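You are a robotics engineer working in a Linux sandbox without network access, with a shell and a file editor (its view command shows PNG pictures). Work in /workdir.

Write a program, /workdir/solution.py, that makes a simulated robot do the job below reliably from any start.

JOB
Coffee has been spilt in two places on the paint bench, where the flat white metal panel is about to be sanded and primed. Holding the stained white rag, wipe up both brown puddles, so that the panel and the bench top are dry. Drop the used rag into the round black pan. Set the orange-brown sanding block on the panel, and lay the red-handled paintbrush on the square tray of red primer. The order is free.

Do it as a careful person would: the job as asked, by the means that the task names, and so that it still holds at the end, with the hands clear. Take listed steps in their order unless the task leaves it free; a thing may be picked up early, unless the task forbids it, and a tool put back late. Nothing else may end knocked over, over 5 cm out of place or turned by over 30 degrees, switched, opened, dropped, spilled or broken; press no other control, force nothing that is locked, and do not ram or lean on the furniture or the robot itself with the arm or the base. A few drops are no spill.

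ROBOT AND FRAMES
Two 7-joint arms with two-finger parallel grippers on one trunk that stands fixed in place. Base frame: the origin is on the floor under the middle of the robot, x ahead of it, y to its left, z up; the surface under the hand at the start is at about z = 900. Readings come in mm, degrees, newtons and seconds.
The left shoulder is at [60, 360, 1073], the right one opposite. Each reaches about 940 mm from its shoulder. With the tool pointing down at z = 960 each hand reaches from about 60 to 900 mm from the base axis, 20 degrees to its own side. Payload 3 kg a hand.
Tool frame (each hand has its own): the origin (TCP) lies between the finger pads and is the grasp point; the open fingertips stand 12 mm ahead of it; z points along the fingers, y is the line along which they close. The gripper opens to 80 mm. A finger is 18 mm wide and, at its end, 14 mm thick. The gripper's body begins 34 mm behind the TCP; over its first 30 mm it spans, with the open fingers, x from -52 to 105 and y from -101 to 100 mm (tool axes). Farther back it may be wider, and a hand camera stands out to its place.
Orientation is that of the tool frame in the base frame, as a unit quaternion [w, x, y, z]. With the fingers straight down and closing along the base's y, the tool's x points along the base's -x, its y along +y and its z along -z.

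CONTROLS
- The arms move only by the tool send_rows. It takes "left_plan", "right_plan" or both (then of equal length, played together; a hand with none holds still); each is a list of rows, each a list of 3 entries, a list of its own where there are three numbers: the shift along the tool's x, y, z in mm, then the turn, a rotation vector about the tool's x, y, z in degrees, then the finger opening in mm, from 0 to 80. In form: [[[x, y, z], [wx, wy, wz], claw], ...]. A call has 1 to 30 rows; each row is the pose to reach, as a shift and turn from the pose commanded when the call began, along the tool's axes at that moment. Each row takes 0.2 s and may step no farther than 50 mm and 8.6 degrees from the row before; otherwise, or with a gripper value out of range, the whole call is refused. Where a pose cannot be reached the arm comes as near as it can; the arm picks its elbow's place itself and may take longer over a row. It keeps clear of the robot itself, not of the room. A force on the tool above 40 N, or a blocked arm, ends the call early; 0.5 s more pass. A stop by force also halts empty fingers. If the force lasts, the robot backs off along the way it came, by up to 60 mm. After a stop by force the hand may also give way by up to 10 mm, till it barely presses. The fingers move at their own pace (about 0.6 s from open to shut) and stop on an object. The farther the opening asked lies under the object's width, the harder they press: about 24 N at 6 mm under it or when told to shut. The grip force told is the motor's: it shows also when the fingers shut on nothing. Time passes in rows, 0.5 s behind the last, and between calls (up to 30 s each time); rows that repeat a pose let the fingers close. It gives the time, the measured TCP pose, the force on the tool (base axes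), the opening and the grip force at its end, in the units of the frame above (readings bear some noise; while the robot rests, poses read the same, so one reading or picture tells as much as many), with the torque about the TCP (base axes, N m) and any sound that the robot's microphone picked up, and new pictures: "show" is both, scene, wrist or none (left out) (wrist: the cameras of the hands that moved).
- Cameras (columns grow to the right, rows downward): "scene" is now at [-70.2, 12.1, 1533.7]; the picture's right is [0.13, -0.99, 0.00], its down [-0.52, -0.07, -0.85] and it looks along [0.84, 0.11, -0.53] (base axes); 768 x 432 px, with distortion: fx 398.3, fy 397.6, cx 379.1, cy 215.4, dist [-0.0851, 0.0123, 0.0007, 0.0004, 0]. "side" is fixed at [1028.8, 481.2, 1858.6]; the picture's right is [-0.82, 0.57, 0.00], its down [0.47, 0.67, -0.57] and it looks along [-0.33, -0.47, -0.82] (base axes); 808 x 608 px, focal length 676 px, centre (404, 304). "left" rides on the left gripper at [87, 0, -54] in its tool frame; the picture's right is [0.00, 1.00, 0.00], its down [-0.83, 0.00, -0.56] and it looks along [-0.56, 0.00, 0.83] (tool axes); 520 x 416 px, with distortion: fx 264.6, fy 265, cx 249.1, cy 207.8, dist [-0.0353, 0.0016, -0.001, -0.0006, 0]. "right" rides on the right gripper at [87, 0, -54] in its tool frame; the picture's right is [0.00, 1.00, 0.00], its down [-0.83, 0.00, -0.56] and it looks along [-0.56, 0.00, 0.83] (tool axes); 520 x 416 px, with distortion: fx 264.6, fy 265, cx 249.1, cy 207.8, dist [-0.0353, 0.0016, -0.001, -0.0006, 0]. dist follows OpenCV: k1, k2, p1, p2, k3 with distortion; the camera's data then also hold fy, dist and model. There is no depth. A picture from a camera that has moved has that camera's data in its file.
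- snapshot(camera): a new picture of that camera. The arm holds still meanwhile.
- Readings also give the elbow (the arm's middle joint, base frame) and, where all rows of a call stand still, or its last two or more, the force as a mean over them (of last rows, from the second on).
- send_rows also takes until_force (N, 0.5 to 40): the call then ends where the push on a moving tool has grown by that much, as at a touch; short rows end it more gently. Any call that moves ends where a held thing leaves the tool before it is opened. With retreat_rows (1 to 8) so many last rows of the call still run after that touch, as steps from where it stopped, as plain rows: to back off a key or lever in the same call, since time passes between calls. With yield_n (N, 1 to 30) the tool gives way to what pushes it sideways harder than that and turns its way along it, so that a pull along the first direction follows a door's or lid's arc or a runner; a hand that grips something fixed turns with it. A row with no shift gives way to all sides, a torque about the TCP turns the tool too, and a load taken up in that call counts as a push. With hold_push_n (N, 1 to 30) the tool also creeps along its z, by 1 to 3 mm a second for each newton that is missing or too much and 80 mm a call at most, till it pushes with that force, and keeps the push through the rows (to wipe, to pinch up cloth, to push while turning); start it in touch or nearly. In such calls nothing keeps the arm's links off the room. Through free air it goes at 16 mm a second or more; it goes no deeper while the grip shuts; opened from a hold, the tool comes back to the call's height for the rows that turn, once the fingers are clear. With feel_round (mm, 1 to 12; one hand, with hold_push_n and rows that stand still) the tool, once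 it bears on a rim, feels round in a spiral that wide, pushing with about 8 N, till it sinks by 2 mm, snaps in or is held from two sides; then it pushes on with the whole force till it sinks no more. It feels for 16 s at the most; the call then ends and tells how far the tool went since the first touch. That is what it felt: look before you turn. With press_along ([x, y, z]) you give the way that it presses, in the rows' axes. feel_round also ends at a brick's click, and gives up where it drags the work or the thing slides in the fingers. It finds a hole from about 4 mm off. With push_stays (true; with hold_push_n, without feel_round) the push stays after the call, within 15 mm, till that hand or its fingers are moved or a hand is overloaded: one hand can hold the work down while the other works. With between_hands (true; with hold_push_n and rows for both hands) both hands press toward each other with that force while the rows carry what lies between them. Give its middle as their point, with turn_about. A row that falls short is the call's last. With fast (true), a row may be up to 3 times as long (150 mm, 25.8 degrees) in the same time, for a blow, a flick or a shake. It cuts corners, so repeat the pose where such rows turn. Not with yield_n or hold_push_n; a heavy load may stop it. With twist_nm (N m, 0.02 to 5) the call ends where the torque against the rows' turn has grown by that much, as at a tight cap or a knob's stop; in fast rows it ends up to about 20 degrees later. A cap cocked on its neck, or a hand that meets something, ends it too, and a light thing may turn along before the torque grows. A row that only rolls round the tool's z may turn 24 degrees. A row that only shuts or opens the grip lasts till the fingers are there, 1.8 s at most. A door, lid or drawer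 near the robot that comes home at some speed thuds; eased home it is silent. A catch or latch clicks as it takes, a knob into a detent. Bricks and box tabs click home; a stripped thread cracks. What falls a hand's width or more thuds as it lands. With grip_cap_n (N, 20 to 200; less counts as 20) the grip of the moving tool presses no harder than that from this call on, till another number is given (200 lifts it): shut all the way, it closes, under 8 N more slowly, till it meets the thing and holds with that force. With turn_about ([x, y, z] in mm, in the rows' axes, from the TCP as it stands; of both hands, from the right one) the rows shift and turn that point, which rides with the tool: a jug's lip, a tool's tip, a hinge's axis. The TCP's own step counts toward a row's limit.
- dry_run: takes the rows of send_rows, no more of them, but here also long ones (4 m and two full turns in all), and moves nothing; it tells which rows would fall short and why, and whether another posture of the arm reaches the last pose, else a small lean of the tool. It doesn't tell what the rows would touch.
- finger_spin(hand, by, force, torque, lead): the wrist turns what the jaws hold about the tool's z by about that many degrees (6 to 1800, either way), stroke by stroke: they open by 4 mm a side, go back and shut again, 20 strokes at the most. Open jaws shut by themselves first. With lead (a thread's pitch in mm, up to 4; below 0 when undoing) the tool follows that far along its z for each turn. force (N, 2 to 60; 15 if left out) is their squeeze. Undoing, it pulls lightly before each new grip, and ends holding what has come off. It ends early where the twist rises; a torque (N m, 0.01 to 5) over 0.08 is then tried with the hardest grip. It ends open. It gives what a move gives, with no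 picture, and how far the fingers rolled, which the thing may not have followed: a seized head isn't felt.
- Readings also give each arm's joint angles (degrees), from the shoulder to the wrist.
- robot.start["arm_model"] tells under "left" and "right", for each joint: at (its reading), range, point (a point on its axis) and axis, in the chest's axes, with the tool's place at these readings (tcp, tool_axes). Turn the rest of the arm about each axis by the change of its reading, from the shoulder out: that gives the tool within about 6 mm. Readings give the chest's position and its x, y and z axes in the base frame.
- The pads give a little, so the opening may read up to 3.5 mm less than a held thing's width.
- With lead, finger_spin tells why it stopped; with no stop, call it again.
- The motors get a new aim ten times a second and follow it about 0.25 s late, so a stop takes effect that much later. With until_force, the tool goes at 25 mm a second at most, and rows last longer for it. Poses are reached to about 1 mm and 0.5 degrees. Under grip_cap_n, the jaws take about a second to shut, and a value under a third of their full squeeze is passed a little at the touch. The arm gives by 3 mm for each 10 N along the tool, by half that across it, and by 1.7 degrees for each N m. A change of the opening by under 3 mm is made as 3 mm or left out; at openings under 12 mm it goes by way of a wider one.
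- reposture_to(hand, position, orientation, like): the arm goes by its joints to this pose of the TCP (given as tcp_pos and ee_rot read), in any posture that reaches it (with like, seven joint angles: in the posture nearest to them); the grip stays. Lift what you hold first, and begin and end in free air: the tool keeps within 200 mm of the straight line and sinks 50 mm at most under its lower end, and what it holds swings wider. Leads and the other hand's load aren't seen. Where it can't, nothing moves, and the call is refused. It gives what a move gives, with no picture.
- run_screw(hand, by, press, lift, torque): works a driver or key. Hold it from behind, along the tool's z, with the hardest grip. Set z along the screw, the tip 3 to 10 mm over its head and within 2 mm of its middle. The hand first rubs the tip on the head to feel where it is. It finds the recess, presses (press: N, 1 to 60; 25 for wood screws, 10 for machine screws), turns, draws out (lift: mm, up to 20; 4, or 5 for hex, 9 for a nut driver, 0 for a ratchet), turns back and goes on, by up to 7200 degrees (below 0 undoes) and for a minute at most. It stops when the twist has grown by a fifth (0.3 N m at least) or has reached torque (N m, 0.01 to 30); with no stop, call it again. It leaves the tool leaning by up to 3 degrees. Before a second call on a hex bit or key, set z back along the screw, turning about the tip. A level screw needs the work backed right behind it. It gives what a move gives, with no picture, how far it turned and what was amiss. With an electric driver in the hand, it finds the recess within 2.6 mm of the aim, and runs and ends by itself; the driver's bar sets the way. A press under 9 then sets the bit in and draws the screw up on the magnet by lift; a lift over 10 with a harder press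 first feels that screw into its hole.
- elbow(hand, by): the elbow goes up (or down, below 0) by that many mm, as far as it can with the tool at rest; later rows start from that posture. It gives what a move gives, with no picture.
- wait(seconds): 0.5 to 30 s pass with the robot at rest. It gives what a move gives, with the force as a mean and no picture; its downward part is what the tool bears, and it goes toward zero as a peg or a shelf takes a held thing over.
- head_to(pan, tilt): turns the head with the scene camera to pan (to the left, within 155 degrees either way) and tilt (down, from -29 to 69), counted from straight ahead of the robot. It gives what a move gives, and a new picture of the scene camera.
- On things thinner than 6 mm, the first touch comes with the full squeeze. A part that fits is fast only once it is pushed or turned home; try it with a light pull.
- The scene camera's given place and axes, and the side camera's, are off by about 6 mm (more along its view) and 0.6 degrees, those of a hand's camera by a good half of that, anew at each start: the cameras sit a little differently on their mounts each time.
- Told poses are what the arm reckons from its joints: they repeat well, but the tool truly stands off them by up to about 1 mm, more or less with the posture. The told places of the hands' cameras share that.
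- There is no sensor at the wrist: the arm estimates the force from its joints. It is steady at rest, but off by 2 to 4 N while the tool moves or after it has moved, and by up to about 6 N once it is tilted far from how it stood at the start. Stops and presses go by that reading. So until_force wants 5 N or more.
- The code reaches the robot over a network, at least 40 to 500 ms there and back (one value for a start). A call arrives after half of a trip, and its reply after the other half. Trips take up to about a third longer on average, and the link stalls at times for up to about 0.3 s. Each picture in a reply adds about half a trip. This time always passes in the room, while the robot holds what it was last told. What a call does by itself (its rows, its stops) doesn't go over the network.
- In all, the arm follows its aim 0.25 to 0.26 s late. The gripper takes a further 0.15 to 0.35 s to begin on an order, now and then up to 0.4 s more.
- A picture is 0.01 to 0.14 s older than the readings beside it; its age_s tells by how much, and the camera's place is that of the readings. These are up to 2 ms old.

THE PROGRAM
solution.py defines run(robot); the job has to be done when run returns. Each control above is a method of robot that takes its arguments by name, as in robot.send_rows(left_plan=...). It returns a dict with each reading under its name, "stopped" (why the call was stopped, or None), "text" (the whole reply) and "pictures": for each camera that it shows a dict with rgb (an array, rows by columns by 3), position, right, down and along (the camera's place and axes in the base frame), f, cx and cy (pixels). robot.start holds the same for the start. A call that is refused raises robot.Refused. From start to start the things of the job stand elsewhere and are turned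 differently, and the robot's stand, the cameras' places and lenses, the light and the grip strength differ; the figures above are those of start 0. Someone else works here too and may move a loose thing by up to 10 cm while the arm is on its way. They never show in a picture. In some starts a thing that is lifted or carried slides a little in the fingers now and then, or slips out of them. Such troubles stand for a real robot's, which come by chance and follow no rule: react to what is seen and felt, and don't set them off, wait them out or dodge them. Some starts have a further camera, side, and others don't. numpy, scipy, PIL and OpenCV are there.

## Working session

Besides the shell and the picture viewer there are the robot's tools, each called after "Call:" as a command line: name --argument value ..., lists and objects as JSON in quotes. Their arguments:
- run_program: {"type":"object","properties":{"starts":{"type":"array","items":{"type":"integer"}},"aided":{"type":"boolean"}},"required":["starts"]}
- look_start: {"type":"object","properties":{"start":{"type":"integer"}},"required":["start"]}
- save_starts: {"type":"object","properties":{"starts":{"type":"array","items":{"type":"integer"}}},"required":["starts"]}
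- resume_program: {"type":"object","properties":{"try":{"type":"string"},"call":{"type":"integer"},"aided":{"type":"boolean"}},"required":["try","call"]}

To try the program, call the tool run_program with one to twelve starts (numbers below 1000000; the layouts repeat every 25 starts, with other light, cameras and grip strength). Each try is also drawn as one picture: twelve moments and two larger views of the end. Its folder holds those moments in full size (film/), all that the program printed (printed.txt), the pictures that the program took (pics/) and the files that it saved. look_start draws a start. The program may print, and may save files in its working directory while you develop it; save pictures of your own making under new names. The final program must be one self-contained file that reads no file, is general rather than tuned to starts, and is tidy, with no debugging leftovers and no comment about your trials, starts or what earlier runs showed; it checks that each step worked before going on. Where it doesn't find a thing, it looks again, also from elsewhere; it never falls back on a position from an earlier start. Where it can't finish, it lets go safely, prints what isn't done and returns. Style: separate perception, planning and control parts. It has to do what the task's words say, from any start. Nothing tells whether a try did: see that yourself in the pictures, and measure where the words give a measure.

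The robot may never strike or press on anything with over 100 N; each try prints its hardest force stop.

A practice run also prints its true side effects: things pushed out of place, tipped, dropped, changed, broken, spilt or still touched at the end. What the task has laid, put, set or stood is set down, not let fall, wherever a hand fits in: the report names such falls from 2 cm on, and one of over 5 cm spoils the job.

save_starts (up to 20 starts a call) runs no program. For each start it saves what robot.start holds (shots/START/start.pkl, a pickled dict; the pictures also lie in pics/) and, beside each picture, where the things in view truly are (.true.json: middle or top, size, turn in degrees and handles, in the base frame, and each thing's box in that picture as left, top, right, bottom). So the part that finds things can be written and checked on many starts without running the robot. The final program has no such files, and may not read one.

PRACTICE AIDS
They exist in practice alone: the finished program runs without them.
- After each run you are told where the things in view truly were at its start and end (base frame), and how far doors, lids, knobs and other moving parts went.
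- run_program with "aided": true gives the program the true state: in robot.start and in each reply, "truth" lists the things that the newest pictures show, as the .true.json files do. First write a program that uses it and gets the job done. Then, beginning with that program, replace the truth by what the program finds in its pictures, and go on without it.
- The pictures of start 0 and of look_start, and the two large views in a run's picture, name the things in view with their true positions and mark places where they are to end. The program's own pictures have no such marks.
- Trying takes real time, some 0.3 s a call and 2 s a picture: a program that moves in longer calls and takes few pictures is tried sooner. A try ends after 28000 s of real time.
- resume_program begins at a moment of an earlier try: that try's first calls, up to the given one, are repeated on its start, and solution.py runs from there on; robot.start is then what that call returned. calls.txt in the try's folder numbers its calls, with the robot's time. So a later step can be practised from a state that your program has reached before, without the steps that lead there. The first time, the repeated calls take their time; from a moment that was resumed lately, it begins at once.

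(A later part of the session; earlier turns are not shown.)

```bash
cd /workdir; cat src/b_find.py | head -420
```

```text
class Probe:
    """Samples a view round many trial places (x, y, yaw) of one shape; `gap` is how far beside an edge."""

    def __init__(self, view, places, base, gap):
        self.view, self.base, self.gap = view, base, gap
        self.xy, self.yaw = places[:, None, :2], places[:, None, 2]

    def at(self, layer, local, height):
        return self.view.sample(layer, at_height(self.xy + turned(local, self.yaw), self.base + height))

    def step(self, layer, rim, low, high):
        """Inside minus outside, across the outline that a rim with walls from low to high shows."""
        points, normals = (turned(part, self.yaw) for part in rim)
        points = points + self.xy
        height = self.base + np.where(((self.view.position[:2] - points) * normals).sum(-1) > 0, low, high)
        inner, outer = (self.view.sample(layer, at_height(points + side * self.gap * normals, height))
                        for side in (-1, 1))
        return inner - outer

    def flanks(self, layer, outline, heights):
        """Inside minus outside, across the upright edges that bound a body on the left and on the right."""
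        corners = self.xy + turned(outline, self.yaw)
        sight = unit(self.xy - self.view.position[:2])
        angle = bearing(turned(corners - self.view.position[:2], -bearing(sight)))
        steps = []
        for side, index in ((1, angle.argmax(1)), (-1, angle.argmin(1))):
            corner = np.repeat(corners[np.arange(len(corners)), index][:, None], len(heights), 1)
            outward = side * self.gap * turned(sight, 90)
            inner, outer = (self.view.sample(layer, at_height(corner + way * outward, self.base + np.array(heights)))
                            for way in (-1, 1))
            steps.append(inner - outer)
        return np.hstack(steps)

    def mottle(self, points, height, spacing):
        """How much the light differs between neighbouring points."""
        here = self.at("light", points, height)
        return sum(np.abs(here - self.at("light", points + shift, height)) for shift in spacing * np.eye(2)) / 2


def share(values, least_seen=0.6):
    """The mean of each row's values that are in sight; a row counts for less the more of it is hidden."""
    seen, count = np.isfinite(values).sum(-1), values.shape[-1]
    return np.nansum(values, -1) / np.maximum(seen + 0.15 * (count - seen), least_seen * count)


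def lattice(x_range, y_range, columns, rows):
    return np.column_stack(combinations(np.linspace(*x_range, columns), np.linspace(*y_range, rows)))


def rim_of(corners, spacing):
    """Points along a counter-clockwise polygon, and their outward normals."""
    points, normals = [], []
    for a, b in zip(corners, np.roll(corners, -1, 0)):
        count = max(1, round(apart(a, b) / spacing))
        points.extend(a + np.outer(np.arange(0.5, count) / count, b - a))
        normals.extend([turned(unit(b - a), -90)] * count)
    return np.array(points), np.array(normals)


def mirrored(profile):
    """The counter-clockwise outline of a body with these (x, half width) along its axis."""
    profile = np.array(profile, float)
    return np.vstack([profile * [1, -1], profile[::-1]])


def bright(light):
    return ramp(light, 0.0, 0.25)


def dark(light):
    return ramp(light, -0.3, -0.6)


def panel_match(probe):
    face = np.vstack([lattice(span, (-62, 50), 3, 5) for span in ((-105, -62), (52, 95))])
    edge = share(np.tanh(probe.step("light", rim_of(PANEL.outline(), 18), PANEL.height, PANEL.height) / 0.2))
    plain = ramp(probe.mottle(face, PANEL.height, 12), 0.09, 0.03)
    return 0.6 * edge + 0.4 * share(plain * bright(probe.at("light", face, PANEL.height)))


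def rag_match(probe):
    face = lattice((-72, 58), (-72, 58), 7, 7)
    edge = share(np.tanh(probe.step("light", rim_of(RAG.outline(), 14), 2, 2) / 0.2))
    blotched = ramp(share(np.minimum(probe.mottle(face, 2, 14), 0.3)), 0.05, 0.1)
    grey = share(ramp(probe.at("brown", face, 2) + probe.at("red", face, 2), 0.3, 0.15))
    return (0.6 * edge + 0.4 * share(bright(probe.at("light", face, 2))) * blotched) * ramp(grey, 0.3, 0.9)


def pan_match(probe):
    rim = rim_of(ring(PAN.radius, 36), 30)
    edge = share(np.tanh(-probe.step("light", rim, 0, PAN.height) / 0.25))
    walls = np.hstack([probe.at("light", ring(PAN.radius - 4, 18), height) for height in (15, 45)])
    return 0.65 * edge + 0.35 * share(dark(walls))


def tray_match(probe):
    rim = rim_of(TRAY.outline(-7), 12)
    red, light = (np.tanh(probe.step(layer, rim, 14, 14) / 0.25) for layer in ("red", "light"))
    fill = share(ramp(probe.at("red", lattice((-54, 54), (-44, 44), 6, 5), 14), 0.12, 0.35))
    return 0.6 * share(np.maximum(red, light * ramp(fill, 0.1, 0.4)[:, None])) + 0.4 * fill


def block_match(probe):
    rim, face = rim_of(BLOCK.outline(), 9), lattice((-46, 46), (-22, 22), 6, 4)
    body = share(np.tanh(probe.step("brown", rim, 0, BLOCK.height) / 0.15))
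    top = share(np.tanh(np.fmax(probe.step("yellow", rim, 20, BLOCK.height) / 0.15,
                                probe.step("light", rim, BLOCK.height, BLOCK.height) / 0.4)))
    fill = sum(share(ramp(probe.at(layer, face, BLOCK.height), 0.1, 0.2)) for layer in ("yellow", "brown")) / 2
    return 0.4 * body + 0.25 * top + 0.35 * fill


HANDLE_PROFILE = ((-110, 5), (-100, 12), (-85, 15.5), (-65, 14.5), (-45, 11.5), (-30, 10),
                  (-20, 12.5), (-5, 19), (11, 23))
BRISTLE_PROFILE = ((50, 24), (108, 25))


def brush_match(probe):
    handle = share(np.tanh(probe.step("red", rim_of(mirrored(HANDLE_PROFILE), 9), 8, 10) / 0.25))
    bristles = share(np.tanh(-probe.step("light", rim_of(mirrored(BRISTLE_PROFILE), 12), 5, 13) / 0.25), 0.4)
    red = share(ramp(probe.at("red", lattice((-98, 2), (-5, 5), 8, 2), 14), 0.15, 0.45))
    black = share(dark(probe.at("light", lattice((60, 100), (-15, 15), 3, 3), 13)), 0.4)
    return 0.4 * handle + 0.2 * bristles + 0.25 * red + 0.15 * black


def can_match(probe):
    facing = CAN.radius * heading(np.linspace(-65, 65, 7))
    bands = np.hstack([probe.at("red", facing, height) for height in (8, 18, 82, 90)])
    edge = probe.flanks("red", CAN.outline(), (8, 18, 82, 90))
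    lid = probe.at("red", ring(28, 8), CAN.height)
    foot = probe.step("red", (facing, unit(facing)), 2, 2)
    return (0.4 * share(ramp(bands, 0.2, 0.45)) + 0.15 * share(np.tanh(edge / 0.25))
            + 0.2 * share(np.tanh(foot / 0.25)) + 0.25 * share(ramp(lid, 0.3, 0.1)) * share(ramp(bands, 0.1, 0.3)))


def mixer_match(probe):
    outline = MIXER.outline()
    edge = np.hstack([probe.step("orange", rim_of(outline, 24), 10, MIXER.height),
                      probe.flanks("orange", outline, np.linspace(25, 240, 9))])
    body = np.hstack([probe.at("orange", lattice((-90, 90), (-80, 80), 3, 3), height) for height in (40, 130, 220)])
    return 0.6 * share(np.tanh(edge / 0.15), 0.4) + 0.4 * share(ramp(body, 0.1, 0.25), 0.4)


@dataclass(frozen=True)
class Looks:
    """How a shape is told in a picture.

    It stands out in `layer` (lighter if `sign` is 1) between two radii, as its `mimics` do too;
    `match` scores trial places, whose yaws repeat after `period`.
    """
    layer: str
    sign: int
    radii: tuple
    match: object
    period: float
    enough: float
    mimics: tuple = ()


LOOKS = {
    PANEL: Looks("light", 1, (70, 170), panel_match, 180, 0.62),
    RAG: Looks("light", 1, (70, 140), rag_match, 90, 0.52, (PANEL, PAN)),
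    PAN: Looks("light", -1, (75, 125), pan_match, 0, 0.62),
    TRAY: Looks("red", 1, (45, 110), tray_match, 180, 0.6),
    BLOCK: Looks("yellow", 1, (24, 80), block_match, 180, 0.62),
    BRUSH: Looks("red", 1, (10, 45), brush_match, 360, 0.45, (TRAY,)),
    CAN: Looks("red", 1, (35, 90), can_match, 0, 0.6, (TRAY, BRUSH)),
    MIXER: Looks("orange", 1, (90, 260), mixer_match, 90, 0.55),
}
ENOUGH_FOLDS = 0.27


def raster(centre, extent, spacing):
    offsets = np.arange(-extent, extent + 1, spacing)
    return centre + np.stack(np.meshgrid(offsets, offsets), -1)


def local_mean(values, size):
    """The mean of the values that are in sight within a square of `size` cells."""
    seen = np.isfinite(values)
    total, weight = (ndimage.uniform_filter(a, size, mode="constant") for a in (np.where(seen, values, 0.0), 1.0 * seen))
    return total / np.maximum(weight, 0.05)


@dataclass(frozen=True)
class Fit:
    thing: Thing
    score: float
    grain: float


@dataclass(frozen=True)
class Blot:
    puddle: Puddle
    area: float
    whole: bool
    grain: float

    @property
    def xy(self):
        return self.puddle.centre[:2]


class Fitter:
    """Finds the place at which one shape matches one view best."""

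    def __init__(self, view, shape, base):
        self.view, self.shape, self.base, self.looks = view, shape, base, LOOKS[shape]

    def match(self, places, gap):
        if self.shape.round:
            places[:, 2] = bearing(self.view.position[:2] - places[:, :2])
        gap = max(gap, 0.9 * self.view.grain(places[:, :2].mean(0)))
        return self.looks.match(Probe(self.view, places, self.base, gap))

    def hints(self, centre, extent, count):
        """Places at which the shape's layer stands out from what is round it."""
        spacing = np.clip(self.looks.radii[0] / 2, 8, 18)
        xy = raster(centre, extent, spacing)
        values = self.looks.sign * self.view.sample(self.looks.layer, at_height(xy, self.base + 0.6 * self.shape.height))
        inner, outer = (local_mean(values, 1 + round(1.7 * radius / spacing)) for radius in self.looks.radii)
        standout = np.where(np.isfinite(values), inner - outer, -1.0)
        peaks = (standout == ndimage.maximum_filter(standout, 5)) & (standout > 0.02)
        return xy[peaks][np.argsort(-standout[peaks])[:count]]

    def around(self, xy):
        """The best of a coarse set of places round a hint, and its score."""
        stride = np.clip(self.shape.width / 8, 8, 20)
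        along = across = stride * (np.arange(-7, 8) if self.shape is MIXER else np.arange(-3, 4))
        if self.shape is BRUSH:
            along, across = np.arange(-8, 108, 12), stride * np.arange(-1, 2)
        x, y, yaw = combinations(along, across, np.arange(0, max(self.looks.period, 1), 10))
        places = np.column_stack([xy + turned(np.column_stack([x, y]), yaw), yaw])
        scores = self.match(places, 0.9 * stride)
        return places[scores.argmax()], scores.max()

    def refine(self, place):
        """Climb from a place (x, y, yaw) to the best match near it."""
        moves = np.column_stack(combinations((0, -1, 1), (0, -1, 1), (0,) if self.shape.round else (0, -1, 1)))
        blur = 5 if self.shape is RAG else 1.5
        for stride in (8, 4, 2, 1):
            for _ in range(8):
                places = place + moves * stride * [1, 1, math.degrees(1 / self.shape.radius)]
                best = self.match(places, stride + blur).argmax()
                place = places[best]
                if best == 0:
                    break
        thing = Thing(self.shape, place[:2], float(wrapped(place[2])), self.base)
        return Fit(thing, float(self.match(place[None], 3 + blur)[0]), self.view.grain(thing.xy))

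    def adjust(self, thing):
        return self.refine(np.array([*thing.xy, thing.yaw]))

    def candidates(self, centre, extent):
        """The best matches within `extent` of the centre."""
        trials = [self.around(xy) for xy in self.hints(centre, extent, 5 if extent < 300 else 10)]
        return [self.refine(place) for place, _ in sorted(trials, key=lambda trial: -trial[1])[:3]]


class Finder:
    """Finds things and puddles in views, given what the world already holds."""
    WORK_AREA = np.array([600.0, 0.0]), 1250.0
    REACH = 930.0

    def __init__(self, world, shoulders):
        self.world, self.shoulders = world, np.array(shoulders)

    def find(self, views, shape, near=None):
        """The thing as most views agree on it, from the sharpest of them; `near` is where it was last."""
        fits_in = self._heaps if shape is HEAP else self._fits
        fits = [fit for view in views for fit in fits_in(view, shape, near) if self._surety(fit) > 0]
        if not fits:
            return None

        def agreeing(fit):
            return [other for other in fits if apart(other.thing.xy, fit.thing.xy) < 70]

        winners = max(map(agreeing, fits), key=lambda group: sum(self._surety(fit) ** 2 for fit in group))
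        return max(winners, key=lambda fit: self._surety(fit) ** 2 / fit.grain).thing

    def _surety(self, fit):
        shape = fit.thing.shape
        beyond = np.linalg.norm(self.shoulders - fit.thing.xy, axis=1).min() - self.REACH
        enough = ENOUGH_FOLDS if shape is HEAP else LOOKS[shape].enough
        return fit.score - enough - (0 if shape in FIXTURES else max(0, beyond) / 500)

    def _fits(self, view, shape, near):
        """At most one fit for each place; where the thing was last, it is given the benefit of the doubt."""
        view = self._without_mimics(view, shape)
        fitter = Fitter(view, shape, near.base if near else BENCH_Z)
        fits = fitter.candidates(*((near.xy, 120 + shape.radius) if near else self.WORK_AREA))
        if near:
            stayed = fitter.adjust(near)
            fits = [max([stayed] + [fit for fit in fits if fit.score > stayed.score + 0.08], key=lambda fit: fit.score)]
        distinct = []
        for fit in sorted(fits, key=lambda fit: -fit.score):
            if all(apart(fit.thing.xy, other.thing.xy) > 70 for other in distinct):
                distinct.append(self._settled(view, fit))
        return distinct

    def _settled(self, view, fit):
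        """The fit at the height of what lies under it."""
        thing = fit.thing
        base = self.world.floor(thing.xy) if thing.shape in (RAG, BLOCK, BRUSH) else BENCH_Z
        return fit if base == thing.base else Fitter(view, thing.shape, base).adjust(thing)

    def _as_seen(self, view, shapes):
        """The known things of these shapes, each where this view shows it."""
        things = [self.world[shape] for shape in shapes if shape in self.world]
        fits = [Fitter(view, thing.shape, thing.base).adjust(thing) for thing in things]
        return [fit.thing if fit.score > LOOKS[thing.shape].enough else thing for thing, fit in zip(things, fits)]

    def _without_mimics(self, view, shape):
        looks = LOOKS[shape]
        return view.without([thing.corners(2) for thing in self._as_seen(view, looks.mimics)], looks.layer)

    def _without_things(self, view, layer):
        things = self._as_seen(view, (TRAY, PAN, BLOCK, BRUSH, *FIXTURES))
        return view.without([thing.corners(5) for thing in things], layer)

    # ---- The rag, once it has been handled ----

    def _folds(self, view, xy):
        """How densely light, pale edges run in all directions round each cell of a raster of 4 mm."""
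        view = self._without_things(view, "light")
        light, brown, red = (view.sample(layer, at_height(xy, BENCH_Z + 20)) for layer in ("light", "brown", "red"))
        light[ndimage.binary_dilation(brown + red > 0.33, iterations=2) | (self.world.bench_margin(xy) < -50)] = np.nan
        down, across = np.nan_to_num(np.gradient(np.where(np.isfinite(light), local_mean(light, 2), np.nan)))
        edges = ramp(np.hypot(across, down), 0.03, 0.1) * ramp(local_mean(light, 7), -0.65, -0.3)
        directed = edges * np.exp(2j * np.arctan2(down, across))
        every, aligned = (np.abs(ndimage.gaussian_filter(a, 4, mode="constant")) for a in (edges, directed))
        return ndimage.gaussian_filter(every - aligned, 4, mode="constant")

    def _heaps(self, view, shape, near):
        """The rag as a heap, or as a flat square if it has fallen open."""
        xy = raster(near.xy, 220, 4.0) if near else raster(self.world.middle(), 700, 4.0)
        folds = self._folds(view, xy)
        likely = np.exp(-(np.linalg.norm(xy - near.xy, axis=-1) / 130) ** 2 / 2) if near else 1.0
        peak = np.unravel_index(np.argmax(folds * likely), folds.shape)
        if folds[peak] < ENOUGH_FOLDS:
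            return []
        weight = np.maximum(folds - 0.6 * folds[peak], 0) * (np.linalg.norm(xy - xy[peak], axis=-1) < 80)
        middle = np.tensordot(weight, xy) / weight.sum()
        if near and apart(middle, near.xy) < 50:
            middle = (2 * middle + near.xy) / 3
        heap = Thing(shape, middle, 0.0, self.world.floor(middle))
        flat = [fit for fit in self._fits(view, RAG, heap) if fit.score > 0.65 and apart(fit.thing.xy, middle) < 50]
        return flat or [Fit(heap, float(folds[peak]), view.grain(middle))]

    def unchanged(self, earlier, later, thing):
        """Whether two views show the same pattern on top of a thing."""
        points = at_height(raster(thing.xy, thing.shape.radius, 3.0), (thing.base + thing.top) / 2)
        lights = [view.sample("light", points) for view in (earlier, later)]
        seen = np.isfinite(lights).all(0)
        patterns = [(local_mean(light, 5) - local_mean(light, 21))[seen] for light in lights]
        return seen.sum() < 400 or unit(patterns[0]) @ unit(patterns[1]) > 0.35

    # ---- Puddles and the pan ----

    def _blots(self, view, centre, extent, height):
        """Brown blots that are darker than the surface at that height."""
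        spacing = 3.0 if extent < 300 else 6.0
        view = self._without_things(view, "brown")
        xy = raster(centre, extent, spacing)
        brown, light = (view.sample(layer, at_height(xy, height)) for layer in ("brown", "light"))
        plain = local_mean(np.where(brown < 0.1, light, np.nan), round(130 / spacing))
        labels, count = ndimage.label((brown > 0.12) & (light < plain - 0.08))
        beside_hidden = ndimage.binary_dilation(np.isnan(brown), iterations=2)
        blots = []
        for cells in (labels == label for label in range(1, count + 1)):
            middle = xy[cells].mean(0)
            radius = spacing + np.linalg.norm(xy[cells] - middle, axis=1).max()
            blots.append(Blot(Puddle(at_height(middle, height), radius), cells.sum() * spacing ** 2,
                              not beside_hidden[cells].any(), view.grain(middle)))
        return blots

    def puddles(self, views):
        """The plainest puddle on the panel, and the plainest on the bench."""
        panel = self.world[PANEL]
        on_panel, on_bench = [], []
        for view in views:
            seen, = self._as_seen(view, [PANEL])
            on_panel += [blot for blot in self._blots(view, panel.xy, 180, panel.top)
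                         if seen.margin(blot.xy) > 5]
            on_bench += [blot for blot in self._blots(view, self.world.middle(), 700, BENCH_Z)
                         if seen.margin(blot.xy) < -15 and self.world.bench_margin(blot.xy) > -10]
        found = (self._plainest(blots) for blots in (on_panel, on_bench))
        return [puddle for puddle in found if puddle]

    @staticmethod
    def _plainest(blots):
        blots = [blot for blot in blots if 900 < blot.area < 15000 and blot.area > 1.3 * blot.puddle.radius ** 2]
        groups = [[other for other in blots if apart(other.xy, blot.xy) < 60] for blot in blots]
        winners = max(groups, key=lambda group: sum(blot.area for blot in group), default=None)
        return winners and max(winners, key=lambda blot: blot.area * (1 + blot.whole) / blot.grain).puddle

    def remains(self, view, puddle):
        """The wet spots at a puddle's place, largest first; None if the view doesn't show all of it."""
        xy, height = puddle.centre[:2], puddle.centre[2]
        disc = np.vstack([xy + ring(radius, 16) for radius in np.linspace(5, puddle.radius + 15, 4)])
        blots = [blot for blot in self._blots(view, xy, 130, height)
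                 if blot.area > 25 and apart(blot.xy, xy) < puddle.radius + 40]
        if np.isnan(view.sample("brown", at_height(disc, height)[None])).any() and not any(b.whole for b in blots):
            return None
        return [blot.puddle for blot in sorted(blots, key=lambda blot: -blot.area) if blot.whole or blot.area > 400]

    def holds_rag(self, view, pan):
        """Whether something light with sharp edges breaks the pan's smooth floor, and not its black rim."""
        rim = [view.sample("light", at_height(pan.xy + ring(PAN.radius + off, 90), pan.top)[None])
               for off in (-9, -5, -1, 3)]
        if np.count_nonzero(np.min(rim, axis=0) > -0.5) > 3:
            return False
        xy = raster(pan.xy, PAN.radius, 4.0)
        floor = at_height(xy, pan.base + 4)
        at_rim = floor + (view.position - floor) * (pan.top - pan.base - 4) / (view.position[2] - pan.base - 4)
        inside = (pan.margin(xy) > 14) & (pan.margin(at_rim[..., :2]) > 12)
        light = np.where(inside, view.sample("light", floor), np.nan)
        rise = light - ndimage.minimum_filter(np.nan_to_num(light, nan=9.0), 5)
        return np.count_nonzero((rise > 0.4) & (light > -0.5)) * 4.0 ** 2 > 800
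```

```bash
cd /workdir; cat src/c_planning.py
```

```text
# ======================================================================================
# Planning
# ======================================================================================

BLOCKED = 1e4
APPROACH = 100.0


class World:
    """The things as last seen, and the room that is known to be free: from the robot out to each of them."""
    CELL, CELLS, ELBOW_ROOM = 8.0, 400, 145.0

    def __init__(self, own_places):
        self.things = {}
        self.puddles = []
        self._own_room = np.vstack([xy + ring(self.ELBOW_ROOM, 16) for xy in own_places])
        self._room = np.zeros((self.CELLS, self.CELLS), np.uint8)
        self._bench_points = []
        self.clear_way_to(own_places[0])

    def __getitem__(self, shape):
        return self.things[shape.name]

    def __contains__(self, shape):
        return shape.name in self.things

    def note(self, thing):
        self.things[thing.shape.name] = thing
        self._bench_points.extend(thing.outline(-thing.shape.width / 8))
        self._bench = ConvexHull(self._bench_points).equations
        if thing.shape not in FIXTURES:
            self.clear_way_to(thing.xy)

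    def note_puddles(self, puddles):
        self.puddles = list(puddles)
        for puddle in puddles:
            for xy in puddle.centre[:2] + ring(puddle.radius / 2, 4):
                self.clear_way_to(xy)

    def forget(self, shape):
        self.things.pop(shape.name, None)

    def _cells(self, xy):
        return np.clip(np.rint(xy / self.CELL + self.CELLS / 2), 0, self.CELLS - 1).astype(np.int32)

    def clear_way_to(self, xy):
        corners = self._cells(np.vstack([self._own_room, xy + ring(self.ELBOW_ROOM, 16)]))
        cv2.fillConvexPoly(self._room, cv2.convexHull(corners), 1)
        inside, outside = (ndimage.distance_transform_edt(self._room == value) for value in (1, 0))
        self._room_margin = self.CELL * (inside - outside)

    def room_margin(self, xy):
        cells = self._cells(xy)
        return self._room_margin[cells[..., 1], cells[..., 0]]

    def bench_margin(self, xy):
        """How far points lie inside the part of the bench that the things span."""
        return -(xy @ self._bench[:, :2].T + self._bench[:, 2]).max(-1)

    def bad_to_drop_at(self, xy):
        """Whether a rag that slipped at xy would fall into the pan or on a puddle."""
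        places = [(puddle.centre[:2], puddle.radius) for puddle in self.puddles]
        places += [(self[PAN].xy, PAN.radius)] if PAN in self else []
        return sum(np.linalg.norm(xy - centre, axis=-1) < radius + 55 for centre, radius in places)

    def middle(self):
        return np.mean([thing.xy for thing in self.things.values()], axis=0)

    def floor(self, xy):
        """The height at which a thing at xy comes to rest."""
        under = [self[shape] for shape in (PANEL, TRAY) if shape in self]
        return max([BENCH_Z] + [thing.top for thing in under if thing.margin(xy) > 0])

    def distance(self, points, skip=()):
        nearest = np.full(points.shape[:-1], np.inf)
        for thing in self.things.values():
            if thing.shape.name not in skip:
                nearest = np.minimum(nearest, thing.distance(points))
        return nearest


class Arm:
    """Reach and joint limits of one arm, reckoned for the posture with the elbow up."""
    FOREARM_KINK = math.radians(12.1)

    def __init__(self, side, start):
        model = start["arm_model"][side]
        points, tcp = np.array(model["point"], float), np.array(model["tcp"], float)
        last_axis = np.array(model["axis"][6], float)
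        self.side = side
        self.sign = 1.0 if side == "left" else -1.0
        self.shoulder = np.array(start["chest position"]) + points[0] @ np.array(start["chest axes"])
        self.upper, self.fore = apart(points[3], points[1]), apart(points[5], points[3])
        self.tool_length = abs((tcp - points[5]) @ last_axis)
        self.wrist_offset = float(np.linalg.norm(np.cross(tcp - points[5], last_axis)))
        self.roll_range = model["range"][6]

    def azimuth(self, xy):
        return bearing(xy - self.shoulder[:2])

    def span(self, xy):
        return apart(xy, self.shoulder[:2])

    def unwound(self, poses, roll=None):
        """The same poses with the yaw that the last joint can take, or the one nearest to `roll`."""
        poses = np.array(poses, float)
        middle = self.azimuth(poses[..., :2]) + self.sign * (np.mean(self.roll_range) if roll is None else roll)
        poses[..., 3] = middle + wrapped(poses[..., 3] - middle)
        return poses

    def posture(self, poses, axes):
        """Elbow, wrist, the wrist's bend and the last joint's angle."""
        fingers = axes[:, :, 2]
        hub = poses[:, :3] - self.tool_length * fingers
        forearm = at_height(unit(hub[:, :2] - self.shoulder[:2]), 0.0)
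        for _ in range(4):
            back = -unit(forearm - (forearm * fingers).sum(1, keepdims=True) * fingers)
            wrist = hub + self.wrist_offset * back
            line = wrist - self.shoulder
            stretch = np.linalg.norm(line, axis=1)
            level = at_height(unit(line[:, :2]), 0.0)
            rise = np.arcsin(line[:, 2] / stretch)
            sweep = (stretch ** 2 + self.upper ** 2 - self.fore ** 2) / (2 * stretch * self.upper)
            pitch = rise + np.arccos(np.clip(sweep, -1, 1))
            elbow = self.shoulder + self.upper * (np.cos(pitch)[:, None] * level + np.outer(np.sin(pitch), [0, 0, 1]))
            pitch = np.arcsin(unit(wrist - elbow)[:, 2]) - self.FOREARM_KINK
            forearm = np.cos(pitch)[:, None] * level + np.outer(np.sin(pitch), [0, 0, 1])
        bend = np.degrees(np.arccos(np.clip((forearm * fingers).sum(1), -1, 1)))
        bend *= np.sign((np.cross(forearm, fingers) * np.cross(level, [0, 0, -1.0])).sum(1))
        twist = np.degrees(np.arctan2((back * axes[:, :, 1]).sum(1), (back * axes[:, :, 0]).sum(1)))
        plain = poses[:, 3] - self.azimuth(poses[:, :2])
        return elbow, wrist, bend, self.sign * (plain + wrapped(twist - plain))

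    def strain(self, wrist, bend, roll):
        stretch = np.linalg.norm(wrist - self.shoulder, axis=1)
        slack = self.upper + self.fore - stretch
        play = np.minimum(roll - self.roll_range[0], self.roll_range[1] - roll)
        return (shortfall(slack, 7, 35) + shortfall(stretch, 235, 290)
                + shortfall(bend, 12, 32) + shortfall(play, 8, 25))

    def rest_pose(self):
        ahead = self.shoulder + [300, self.sign * 30, 230]
        return np.array([*ahead, 0.0, 0.0, 0.0])


def shortfall(value, least, enough):
    """Cost: 0 from `enough` on, 1 at `least`, and prohibitive below it."""
    lack = np.clip((enough - value) / (enough - least), 0, None)
    return np.where(lack > 1, BLOCKED * lack, lack ** 2)


def travel(poses, start):
    change = np.abs(poses - start)
    return change[..., :3].sum(-1) / 4000 + change[..., 3] / 900 + change[..., 4:].sum(-1) / 600


def cheapest(cost, what):
    best = int(np.argmin(cost))
    if not cost[best] < BLOCKED:
        raise Trouble(f"no way to {what}")
    return best


class Planner:
    """Chooses poses and paths for one arm."""
    BODY = np.vstack([box_points(box, 26) for box in HAND_BOXES])
    FLANGE = np.array([[0, 0, -135, 48], [0, 0, -175, 50], [0, 0, -215, 58], [0, 0, -255, 55],
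                       [48, 48, -122, 22], [48, -48, -122, 22]], float)

    def __init__(self, arm, world):
        self.arm, self.world = arm, world

    def cost(self, poses, opening, load=None, touch=(), enough=25.0):
        """Strain and nearness to things; fingers and load may touch the bench and `touch`, if given."""
        poses = np.atleast_2d(poses)
        axes = tool_axes(poses)
        elbow, wrist, bend, roll = self.arm.posture(poses, axes)
        cost = self.arm.strain(wrist, bend, roll)
        fit = np.flatnonzero(cost < BLOCKED)
        for part in np.array_split(fit, len(fit) // 1500 + 1):
            cost[part] += self._nearness(poses[part], axes[part], elbow[part], wrist[part],
                                         opening, load, touch, enough)
        return cost

    def _nearness(self, poses, axes, elbow, wrist, opening, load, touch, enough):
        def placed(points):
            return poses[:, None, :3] + np.einsum("nij,kj->nki", axes, points)

        def gap(points, skip=(), bench=True):
            distance = self.world.distance(points, skip)
            return np.minimum(distance, points[..., 2] - BENCH_Z) if bench else distance

        names = [shape.name for shape in touch]
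        body, flange = placed(self.BODY), placed(self.FLANGE[:, :3])
        forearm = wrist[:, None] + np.linspace(0, 1, 8)[:, None] * (elbow - wrist)[:, None]
        links = np.minimum((gap(flange) - self.FLANGE[:, 3]).min(1), gap(forearm).min(1) - 75)
        room = np.minimum(self.world.room_margin(body[..., :2]).min(1),
                          (self.world.room_margin(flange[..., :2]) - self.FLANGE[:, 3]).min(1))
        fingers = placed(np.vstack([box_points(box) for box in finger_boxes(opening)]))
        cost = (shortfall(np.minimum(gap(body).min(1), links), 4, enough) + shortfall(room, 0, 20)
                + shortfall(gap(fingers, names, not touch).min(1), 3, 12))
        if load is not None:
            xy, yaw, base = load.place(poses)
            cost += shortfall(self.world.bench_margin(xy), -12, 0)
            if load.hangs and not touch:
                cost += 0.5 * self.world.bad_to_drop_at(xy)
            if not (load.hangs and touch):
                outline = load.shape.outline()
                rim = np.vstack([outline + share * (np.roll(outline, 1, 0) - outline)
                                 for share in np.arange(0, 1, 1 if load.shape.round else 0.125)])
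                under = at_height(xy[:, None] + turned(rim, yaw[:, None]), base[:, None])
                least = -45 if load.hangs else 3
                cost += shortfall(gap(under, names, not touch).min(1), least, 14)
        return cost

    def route(self, start, goal, opening, load=None):
        """Waypoints from start to goal: straight if that is clear, else over or round what is in the way."""
        def detour(pose, height, inward):
            via = shifted(pose, [*(-inward * heading(self.arm.azimuth(pose[:2]))), 0])
            via[2] = max(via[2], height)
            return via

        top = max(start[2], goal[2])
        routes = [[goal]]
        for rise, first, last in itertools.product((0, 35, 80, 150), (0, 70, 170), (0, 70, 170)):
            leave, arrive = detour(start, top + rise, first), detour(goal, top + rise, last)
            routes.append([leave, arrive, goal])
            if load is None or load.hangs:
                routes.append([leave, np.r_[(leave[:4] + arrive[:4]) / 2, 0, 0], arrive, goal])
        ends = self.cost([start, goal], opening, load, enough=35)
        allowance = 1.05 * ends.max() if ends.max() >= BLOCKED else 0.0
        costs = []
        for waypoints in routes:
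            legs = list(zip([start] + waypoints, waypoints))
            samples = np.vstack([np.linspace(a, b, 3 + int(60 * travel(b, a) + apart(a[:3], b[:3]) / 25))
                                 for a, b in legs])
            along = self.cost(samples, opening, load, enough=35)
            worst = along.max() if along.max() > allowance else along[along < BLOCKED].max(initial=1.0)
            costs.append(worst + np.minimum(along, 3).mean() + sum(travel(b, a) for a, b in legs))
            if len(costs) == 1 and worst <= min(ends.max(), 1.0) + 0.05:
                break
        return routes[cheapest(np.array(costs), "get there")]

    def attitudes(self, xy, leans, step=15, sideways=(0,)):
        """Yaws and leans (outward, sideways) for a hand near xy."""
        azimuth = self.arm.azimuth(xy)
        roll, outward, side = combinations(np.arange(*self.arm.roll_range, step), leans, sideways)
        return azimuth + self.arm.sign * roll, turned(np.column_stack([outward, side]), azimuth)

    def viewpoint(self, start, target, radius, opening, load=None, avoid=()):
        """A pose from which the hand's camera sees the disc round `target`, unlike those to avoid."""
        yaw, lean = self.attitudes(target[:2], (-30, -15, 0, 15, 30, 40), step=20)
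        aims = [(0, -0.15), (0, -0.35)]
        if load is not None:
            aims += [(0, -0.5), (-0.55, -0.4), (0.55, -0.4), (-0.62, -0.1), (0.62, -0.1)]
        ranges = np.array([2.3, 2.9, 3.7, 4.8]) * max(radius, 100)
        which, aim, distance = combinations(range(len(yaw)), range(len(aims)), ranges)
        which, aim = which.astype(int), aim.astype(int)
        poses = make_poses(np.zeros((len(which), 3)), yaw[which], lean[which])
        axes = tool_axes(poses)
        sight = np.einsum("nij,nj->ni", axes, unit(at_height(aims, 1.0) @ CAMERA_AXES)[aim])
        camera = target - distance[:, None] * sight
        poses[:, :3] = camera - axes @ CAMERA_AT
        slant = np.degrees(np.arccos(-sight[:, 2]))
        keep = slant < 56
        poses, axes, camera, slant, distance = (a[keep] for a in (poses, axes, camera, slant, distance))
        hidden = self._hidden(poses, axes, camera, target, radius, opening, load)
        cost = 4 * hidden + (slant / 55) ** 2 + distance / 500 + 1.5 * travel(poses, start)
        for earlier in avoid:
            cost += 2 * np.clip(1 - np.linalg.norm(camera - earlier, axis=1) / 160, 0, None)
        shortlist = np.argsort(cost)[:2500]
        cost = cost[shortlist] + self.cost(poses[shortlist], opening, load, enough=50)
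        return poses[shortlist[cheapest(cost, "look there")]]

    def _hidden(self, poses, axes, camera, target, radius, opening, load):
        """The share of the disc that is out of the picture or behind the fingers, the load or a tall thing."""
        disc = target + at_height(np.vstack([ring(radius, 10), ring(radius / 2, 5)]), 0.0)
        rays = disc - camera[:, None]
        seen = np.einsum("nki,nij->nkj", rays, axes) @ CAMERA_AXES.T
        u, v = seen[..., 0] / seen[..., 2], seen[..., 1] / seen[..., 2]
        hidden = (seen[..., 2] <= 0) | (np.abs(u) > 0.88) | (np.abs(v) > 0.72)
        hidden |= (v > 0.24) & (np.abs(u) > opening / 200 - 0.06)
        points = camera[:, None, None] + np.linspace(0.15, 0.9, 7)[:, None] * rays[:, :, None]
        for thing in self.world.things.values():
            if thing.shape.height > 40 and apart(thing.xy, target[:2]) > 30:
                hidden |= (thing.distance(points) < 0).any(-1)
        if load is not None:
            xy, yaw, base = (part[:, None, None] for part in load.place(poses))
            local = turned(points[..., :2] - xy, -yaw)
            hidden |= (solid_distance(load.shape, local, points[..., 2] - base) < 22).any(-1)
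        return hidden.mean(1)

    def reach(self, start, points, opening, load=None, touch=(), tip=False, leans=(-20, -10, 0, 10, 20, 30, 40)):
        """The attitude that best serves all the points, as one pose per point.

        With `tip`, the points are for the lowest corner of the fingers.
        """
        points = np.atleast_2d(points)
        yaw, lean = self.attitudes(points[0, :2], leans)
        poses = np.stack([make_poses(np.tile(point, (len(yaw), 1)), yaw, lean) for point in points], 1)
        if tip:
            poses[..., 2] += tip_drop(poses, opening)
        cost = self.cost(poses.reshape(-1, 6), opening, load, touch).reshape(len(yaw), -1).max(1)
        cost += np.linalg.norm(lean, axis=1) / 60 + travel(poses[:, 0], start)
        return poses[cheapest(cost, "reach there")]

    def _approach_cost(self, poses, opening, touch):
        cost = self.cost(poses, opening, touch=touch, enough=16)
        for distance in (0.3 * APPROACH, 0.65 * APPROACH, APPROACH):
            fit = np.flatnonzero(cost < BLOCKED)
            if len(fit):
                cost[fit] = np.maximum(cost[fit], self.cost(backed_off(poses[fit], distance), opening,
                                                            touch=touch, enough=16))
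        return cost

    def pinch(self, start, rag, opening):
        """A pose that sets both fingertips down on the rag, and the load that it then is."""
        spots = rag.to_world(np.column_stack(combinations(np.arange(-72, 73, 12), np.arange(-72, 73, 12))))
        spots = spots[rag.margin(spots) > 12]
        spot, yaw, tilt = combinations(range(len(spots)), np.arange(0, 360, 10), (-20, -10, 0, 10, 18, 25, 30, 34, 38))
        xy = spots[spot.astype(int)]
        poses = self.arm.unwound(make_poses(at_height(xy, rag.base), yaw, -tilt[:, None] * heading(yaw)))
        poses[:, 2] += tip_drop(poses, opening)
        tips = xy[:, None] + np.array([-0.5, 0.5])[:, None] * opening * heading(yaw + 90)[:, None]
        demerit = (np.linalg.norm(xy - rag.xy, axis=1) / 45) ** 2 + np.abs(tilt) / 50 + travel(poses, start)
        demerit += 3 * shortfall(rag.margin(tips).min(1), -10, 25)
        cost = np.full(len(poses), np.inf)
        for batch in np.array_split(np.argsort(demerit), len(poses) // 500):
            if demerit[batch[0]] < min(cost.min(), BLOCKED):
                cost[batch] = demerit[batch] + self._approach_cost(poses[batch], opening, (RAG, PANEL, TRAY))
        best = cheapest(cost, "pinch the rag")
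        hang = np.linalg.norm(rag.outline() - xy[best], axis=1).max() - 15 if rag.shape is RAG else 170.0
        return poses[best], Load(Shape(RAG.name, 120, 120, hang, round=True), hang, hangs=True)

    def hoist(self, start, load):
        """A pose above the start in which a hanging load is clear of the bench."""
        rise, inward, lean = combinations((25, 50, 75), (0, 30, 60, 100), (0, 8, 16))
        outward = heading(self.arm.azimuth(start[:2]))
        position = at_height(start[:2] - np.outer(inward, outward), BENCH_Z + load.height + rise)
        poses = make_poses(position, np.full(len(rise), start[3]), start[4:] + np.outer(lean, outward))
        cost = self.cost(poses, 0, load) + inward / 100 + lean / 30 + rise / 200
        return poses[cheapest(cost, "lift the rag")]

    def grasp(self, start, thing, support, grips, opening):
        """The grip on a thing with which it can also be set on its support: (pose, load, cost)."""
        (height, along, tilt, flip), demerit = grips
        picks = self.arm.unwound(holding_poses(thing.xy, thing.yaw, thing.base, height, along, tilt, flip))
        cost = self._approach_cost(picks, opening, (thing.shape,)) + demerit + travel(picks, start)
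        cost += shortfall(height - tip_drop(picks, opening), 1.5, 1.6)
        choices = []
        for index in np.argsort(cost)[:24]:
            if cost[index] >= min([BLOCKED] + [choice[2] for choice in choices]):
                break
            load = Load(thing.shape, height[index], along[index], tilt[index], flip[index])
            _, place_cost = self._placings(picks[index], load, support, opening)
            choices.append((picks[index], load, cost[index] + place_cost.min()))
        return choices[cheapest(np.array([choice[2] for choice in choices] + [BLOCKED]),
                                f"take the {thing.shape.name}")]

    def within_easy_reach(self, start, thing, support, grips, opening):
        """Whether to take the thing as it lies: it is easy, or at least possible where sliding it is not."""
        try:
            if self.grasp(start, thing, support, grips, opening)[2] < 2.6:
                return True
        except Trouble:
            return False
        try:
            self.slide(start, thing, support, grips, opening)
        except Trouble:
            return True
        return False

    def _placings(self, start, load, support, opening):
        turn, shift = combinations(np.arange(0, 360, 15), (0, 15, 28))
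        xy = support.xy - shift[:, None] * heading(self.arm.azimuth(support.xy))
        poses = self.arm.unwound(holding_poses(xy, support.yaw + turn, support.top,
                                               load.height, load.along, load.tilt, load.flip))
        touch = (support.shape, load.shape)
        cost = np.maximum.reduce([self.cost(poses, opening, load, touch, enough=16),
                                  self.cost(raised(poses, 35), opening, load, touch, enough=16),
                                  self.cost(backed_off(poses, APPROACH), opening, None, touch, enough=16)])
        askew = np.abs(wrapped(turn, 180))
        return poses, cost + askew / 300 + shift / 35 + travel(poses, start)

    def placing(self, start, load, support, opening):
        """The pose that sets the load on the middle of its support."""
        poses, cost = self._placings(start, load, support, opening)
        return poses[cheapest(cost, f"set the {load.shape.name} on the {support.shape.name}")]

    def returning(self, start, load, origin, opening):
        """The pose that puts the load back where it was taken."""
        if load.hangs:
            return self.reach(start, at_height(origin.xy, origin.base + 25), opening, load, (RAG,))[0]
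        return self.arm.unwound(holding_poses(origin.xy, origin.yaw, origin.base,
                                              load.height, load.along, load.tilt, load.flip))[0]

    def slide(self, start, thing, support, grips, opening):
        """Shut fingertips on a thing's top, drawing it to where it can be taken: (touch pose, shift)."""
        direction, length = combinations(np.arange(0, 360, 18), (55, 90, 130, 170, 210))
        shifts = length[:, None] * heading(direction)
        options = []
        for shift in shifts:
            moved = replace(thing, xy=thing.xy + shift)
            swept = np.vstack([at_height(thing.outline() + share * shift, thing.base + 8)
                               for share in np.linspace(0, 1, 6)])
            gaps = self.world.distance(swept, [thing.shape.name]).reshape(6, -1).min(1)
            if gaps[1:].min() < min(gaps[0] + 2, 12) or self.world.bench_margin(moved.xy) < 25:
                continue
            self.world.things[thing.shape.name] = moved
            try:
                ease = self.grasp(start, moved, support, grips, opening)[2]
                options.append((ease + np.linalg.norm(shift) / 200 + float(shortfall(gaps[-1], 0, 40)), shift))
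            except Trouble:
                continue
            finally:
                self.world.things[thing.shape.name] = thing
        yaw, lean = self.attitudes(thing.xy, (0, 12, 22, 32, 40, 47), sideways=(-15, 0, 15))
        which, along = combinations(range(len(yaw)), (0, -22, 22))
        yaw, lean = yaw[which.astype(int)], lean[which.astype(int)]
        poses = make_poses(at_height(thing.xy + np.outer(along, heading(thing.yaw)), thing.top), yaw, lean)
        poses[:, 2] += tip_drop(poses, 0)
        across = np.abs((lean * heading(yaw + 90)).sum(1))
        demerit = np.linalg.norm(lean, axis=1) / 80 + across / 25 + np.abs(along) / 25 + travel(poses, start)
        touching = self._approach_cost(poses, 0, (thing.shape,))
        for _, shift in sorted(options, key=lambda option: option[0]):
            drawing = [self.cost(shifted(poses, [*(share * shift), 0]), 0, touch=(thing.shape,)) for share in (0.5, 1)]
            cost = np.maximum.reduce([touching] + drawing) + demerit
            if cost.min() < BLOCKED:
                return poses[np.argmin(cost)], shift
        raise Trouble(f"no way to draw the {thing.shape.name} nearer")


def block_grips():
    height, along, tilt, flip = combinations((17, 21), np.arange(-30, 31, 10), np.arange(-30, 31, 7.5), (0, 180))
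    return (height, along, tilt, flip), np.abs(along) / 70 + np.abs(tilt) / 60 + (height - 17) / 20


def brush_grips():
    """Across the metal ferrule, near the brush's point of balance, or else across the handle."""
    along, tilt, flip = combinations((20, -62), np.arange(-30, 31, 7.5), (0, 180))
    height = 2.5 + tip_drop(holding_poses(np.zeros(2), 0 * tilt, 0, 0, 0, tilt, flip), 0)
    return (height, along, tilt, flip), np.abs(tilt) / 60 + np.where(along < 0, 1.0, 0.0)


def wiping_loops(centre, radius, within=None):
    """Loops of points that widen round a puddle and close in again, kept on the thing it lies on."""
    radii = np.array([0.35, 0.7, 1.0, 1.0, 0.65, 0.3]) * radius
    loops = [centre + ring(r, 12) for r in radii]
    if within is not None:
        half = np.array([within.shape.length, within.shape.width]) / 2 - 22
        loops = [within.to_world(np.clip(within.to_local(loop), -half, half)) for loop in loops]
    return loops
```

```bash
cd /workdir; cat src/d_control.py src/dev.py src/exp7.py
```

```text
# ======================================================================================
# Control
# ======================================================================================

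class Rig:
    """The robot's calls, with its latest readings."""

    def __init__(self, robot):
        self.robot = robot
        self.readings = dict(robot.start)

    def call(self, method, **arguments):
        try:
            reply = getattr(self.robot, method)(**arguments)
        except self.robot.Refused as refusal:
            raise Trouble(f"{method} was refused: {refusal}") from refusal
        self.readings.update(reply)
        return reply

    def tool(self, side):
        w, x, y, z = self.readings[f"{side}_ee_rot"]
        return np.array(self.readings[f"{side}_tcp_pos"], float), Rotation.from_quat([x, y, z, w]).as_matrix()

    def picture(self, camera):
        return self.call("snapshot", camera=camera)["pictures"][camera]

    def turn_head(self, pan, tilt):
        return self.call("head_to", pan=float(pan), tilt=float(tilt))["pictures"]["scene"]


class Hand:
    """Moves one hand through poses and works its fingers."""
    ROWS_A_CALL = 27
    TURN_A_ROW = 7.5

    def __init__(self, rig, arm):
        self.rig, self.arm, self.side = rig, arm, arm.side
        self.asked = min(80.0, self.width)
        self.load = None
        self.slipped = False

    @property
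    def pose(self):
        roll = self.rig.readings[f"{self.side}_joint angles"][6]
        return self.arm.unwound(pose_from_axes(*self.rig.tool(self.side)), roll)

    @property
    def width(self):
        return float(self.rig.readings[f"{self.side}_gripper_width"])

    @property
    def elbow(self):
        return np.array(self.rig.readings[f"{self.side}_elbow"], float)

    @property
    def lift_force(self):
        return float(self.rig.readings[f"{self.side}_ft_force"][2])

    @property
    def holding(self):
        return self.load is not None and not self.slipped and self.width > (1.5 if self.load.hangs else 10.0)

    def take(self, load):
        self.load, self.slipped = load, False

    def check_load(self):
        if self.load is not None and not self.holding:
            raise Trouble(f"the {self.load.shape.name} is not in the fingers")

    def _send(self, poses, **options):
        position, axes = self.rig.tool(self.side)
        poses = np.asarray(poses)
        shifts = (poses[:, :3] - position) @ axes
        turns = Rotation.from_matrix(axes.T @ tool_axes(poses)).as_rotvec(degrees=True)
        rows = [[shift.tolist(), turn.tolist(), self.asked] for shift, turn in zip(shifts, turns)]
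        return self._play(rows, options)

    def _play(self, rows, options):
        stopped = self.rig.call("send_rows", **{f"{self.side}_plan": rows}, **options)["stopped"]
        self.slipped = self.slipped or "left the tool" in (stopped or "")
        return stopped

    def follow(self, waypoints, step=35.0, settle=2, **options):
        """Go through the waypoints at `step` mm a row; returns why the arm stopped early, or None."""
        poses, last = [], self.pose
        for goal in np.atleast_2d(waypoints):
            turn = abs(goal[3] - last[3]) + apart(goal[4:], last[4:])
            rows = max(1, math.ceil(apart(goal[:3], last[:3]) / step), math.ceil(turn / self.TURN_A_ROW))
            poses.extend(np.linspace(last, goal, rows + 1)[1:])
            last = goal
        for first in range(0, len(poses), self.ROWS_A_CALL):
            part = poses[first:first + self.ROWS_A_CALL]
            stopped = self._send(part + [part[-1]] * settle, **options)
            if stopped:
                return stopped
        return None

    def move(self, waypoints, step=35.0):
        """Follow the waypoints through free air, and make sure that the hand got there."""
        goal = np.atleast_2d(waypoints)[-1]
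        stopped = self.follow(waypoints, step)
        if not stopped and apart(self.pose[:3], goal[:3]) > 2.5:
            stopped = self.follow(goal, step)
        self.check_load()
        if stopped or apart(self.pose[:3], goal[:3]) > 8:
            raise Trouble(f"the {self.side} hand did not get there: {stopped}")

    def feel(self, goal, force):
        """Go slowly toward the goal till something pushes back; returns the distance left."""
        self.follow(goal, step=5.0, settle=0, until_force=force)
        self.check_load()
        return apart(self.pose[:3], goal[:3])

    def land(self, pose):
        """Set the fingertips down where `pose` has them; returns the force that was read just before."""
        self.stay(2)
        idle = self.lift_force
        self.feel(raised(pose, -6), 6)
        return idle

    def pressing(self, force):
        """Options that keep the hand pushing straight down."""
        down = self.rig.tool(self.side)[1].T @ [0, 0, -1.0]
        return {"hold_push_n": float(np.clip(force, 1, 30)), "press_along": down.tolist()}

    def stay(self, rows, **options):
        self._play([[[0.0] * 3, [0.0] * 3, self.asked]] * rows, options)

    def grip(self, opening, rows=3, **options):
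        self.asked = float(opening)
        self.stay(rows, **options)



def hook(job):
    import pickle, sys
    rig = job.rig
    log = []
    plain = rig.call
    truths = globals().setdefault('TRUTH', {})
    truths.clear()
    last = {}

    def record(reply):
        for t in reply.get('truth', []) or []:
            truths[t['name']] = t
        frames, f = [], sys._getframe()
        while f:
            if isinstance(f.f_locals.get('self'), Job):
                shape = f.f_locals.get('shape')
                frames.append(f.f_code.co_name + (':' + shape.name if isinstance(shape, Shape) else ''))
            f = f.f_back
        tag = '/'.join(n for n in frames[::-1] if n not in ('work', 'attempt', 'hand_view', 'look'))
        for cam, pic in (reply.get('pictures') or {}).items():
            pic = dict(pic)
            if 'rgb' in pic:
                pic['png'] = cv2.imencode('.png', pic.pop('rgb')[..., ::-1])[1].tobytes()
            log.append(dict(cam=cam, tag=tag, pic=pic, truths=dict(truths), now=[t['name'] for t in reply.get('truth', []) or []],
                            readings={k: v for k, v in rig.readings.items() if k not in ('pictures', 'truth', 'text')},
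                            world={n: dict(vars(t), shape=vars(t.shape)) for n, t in job.world.things.items()},
                            loads={h.side: None if h.load is None else dict(vars(h.load), shape=vars(h.load.shape)) for h in job.hands}))
            for t in reply.get('truth', []) or []:
                c = np.array(t['centre']) if 'centre' in t else None
                held = any(h.load is not None for h in job.hands)
                if c is not None and t['name'] in last and not held and t['name'] != 'shop rag' and apart(c, last[t['name']]) > 12 and 'put' not in tag[-3:] and 'is_done' not in tag and not tag.endswith('bin_rag'):
                    print('  [moved]', reply.get('clock'), tag, t['name'], last[t['name']], c)
                if c is not None:
                    last[t['name']] = c

    def call(method, **arguments):
        reply = plain(method, **arguments)
        if reply.get('stopped') and 'as much as was asked' not in reply['stopped']:
            print('  [stop]', reply.get('clock'), reply['stopped'][:150])
        record(reply)
        return reply

    same = job.finder.unchanged

    def unchanged(earlier, later, thing):
        points = at_height(raster(thing.xy, thing.shape.radius, 3.0), (thing.base + thing.top) / 2)
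        lights = [view.sample("light", points) for view in (earlier, later)]
        seen = np.isfinite(lights).all(0)
        patterns = [(local_mean(light, 5) - local_mean(light, 21))[seen] for light in lights]
        ok = same(earlier, later, thing)
        if not ok:
            print('  [ncc]', thing.shape.name, seen.sum(), round(float(unit(patterns[0]) @ unit(patterns[1])), 2))
        return ok

    job.finder.unchanged = unchanged
    rig.call = call
    record(rig.robot.start)
    job.dump = lambda: pickle.dump(log, open('log.pkl', 'wb'))


def run(robot):
    np.set_printoptions(suppress=True, precision=1)
    job = Job(robot)
    hook(job)
    globals().get('meddle', lambda job: None)(job)
    try:
        print('UNDONE', job.work(), job.rig.readings.get('clock'))
    finally:
        job.dump()


def meddle(job):
    rng = np.random.default_rng(int(job.rig.robot.start['pictures']['left']['rgb'].sum()))
    budget = {'rag': rng.choice([rng.integers(3, 50), rng.integers(50, 330)]), 'sanding block': rng.integers(3, 26), 'paintbrush': rng.integers(3, 22)}
    print('budget', budget)
    for hand in job.hands:
        def send(poses, hand=hand, plain=hand._send, **options):
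            name = hand.load and hand.load.shape.name
            if name in budget and not options:
                if budget[name] < len(poses):
                    plain(poses[:budget.pop(name) + 1])
                    hand.grip(25 if name == 'rag' else 80, rows=3)
                    print('  [DROP]', name, job.rig.readings['clock'], hand.pose)
                    hand.slipped = True
                    return 'the held thing left the tool'
                budget[name] -= len(poses)
            return plain(poses, **options)
        hand._send = send
```

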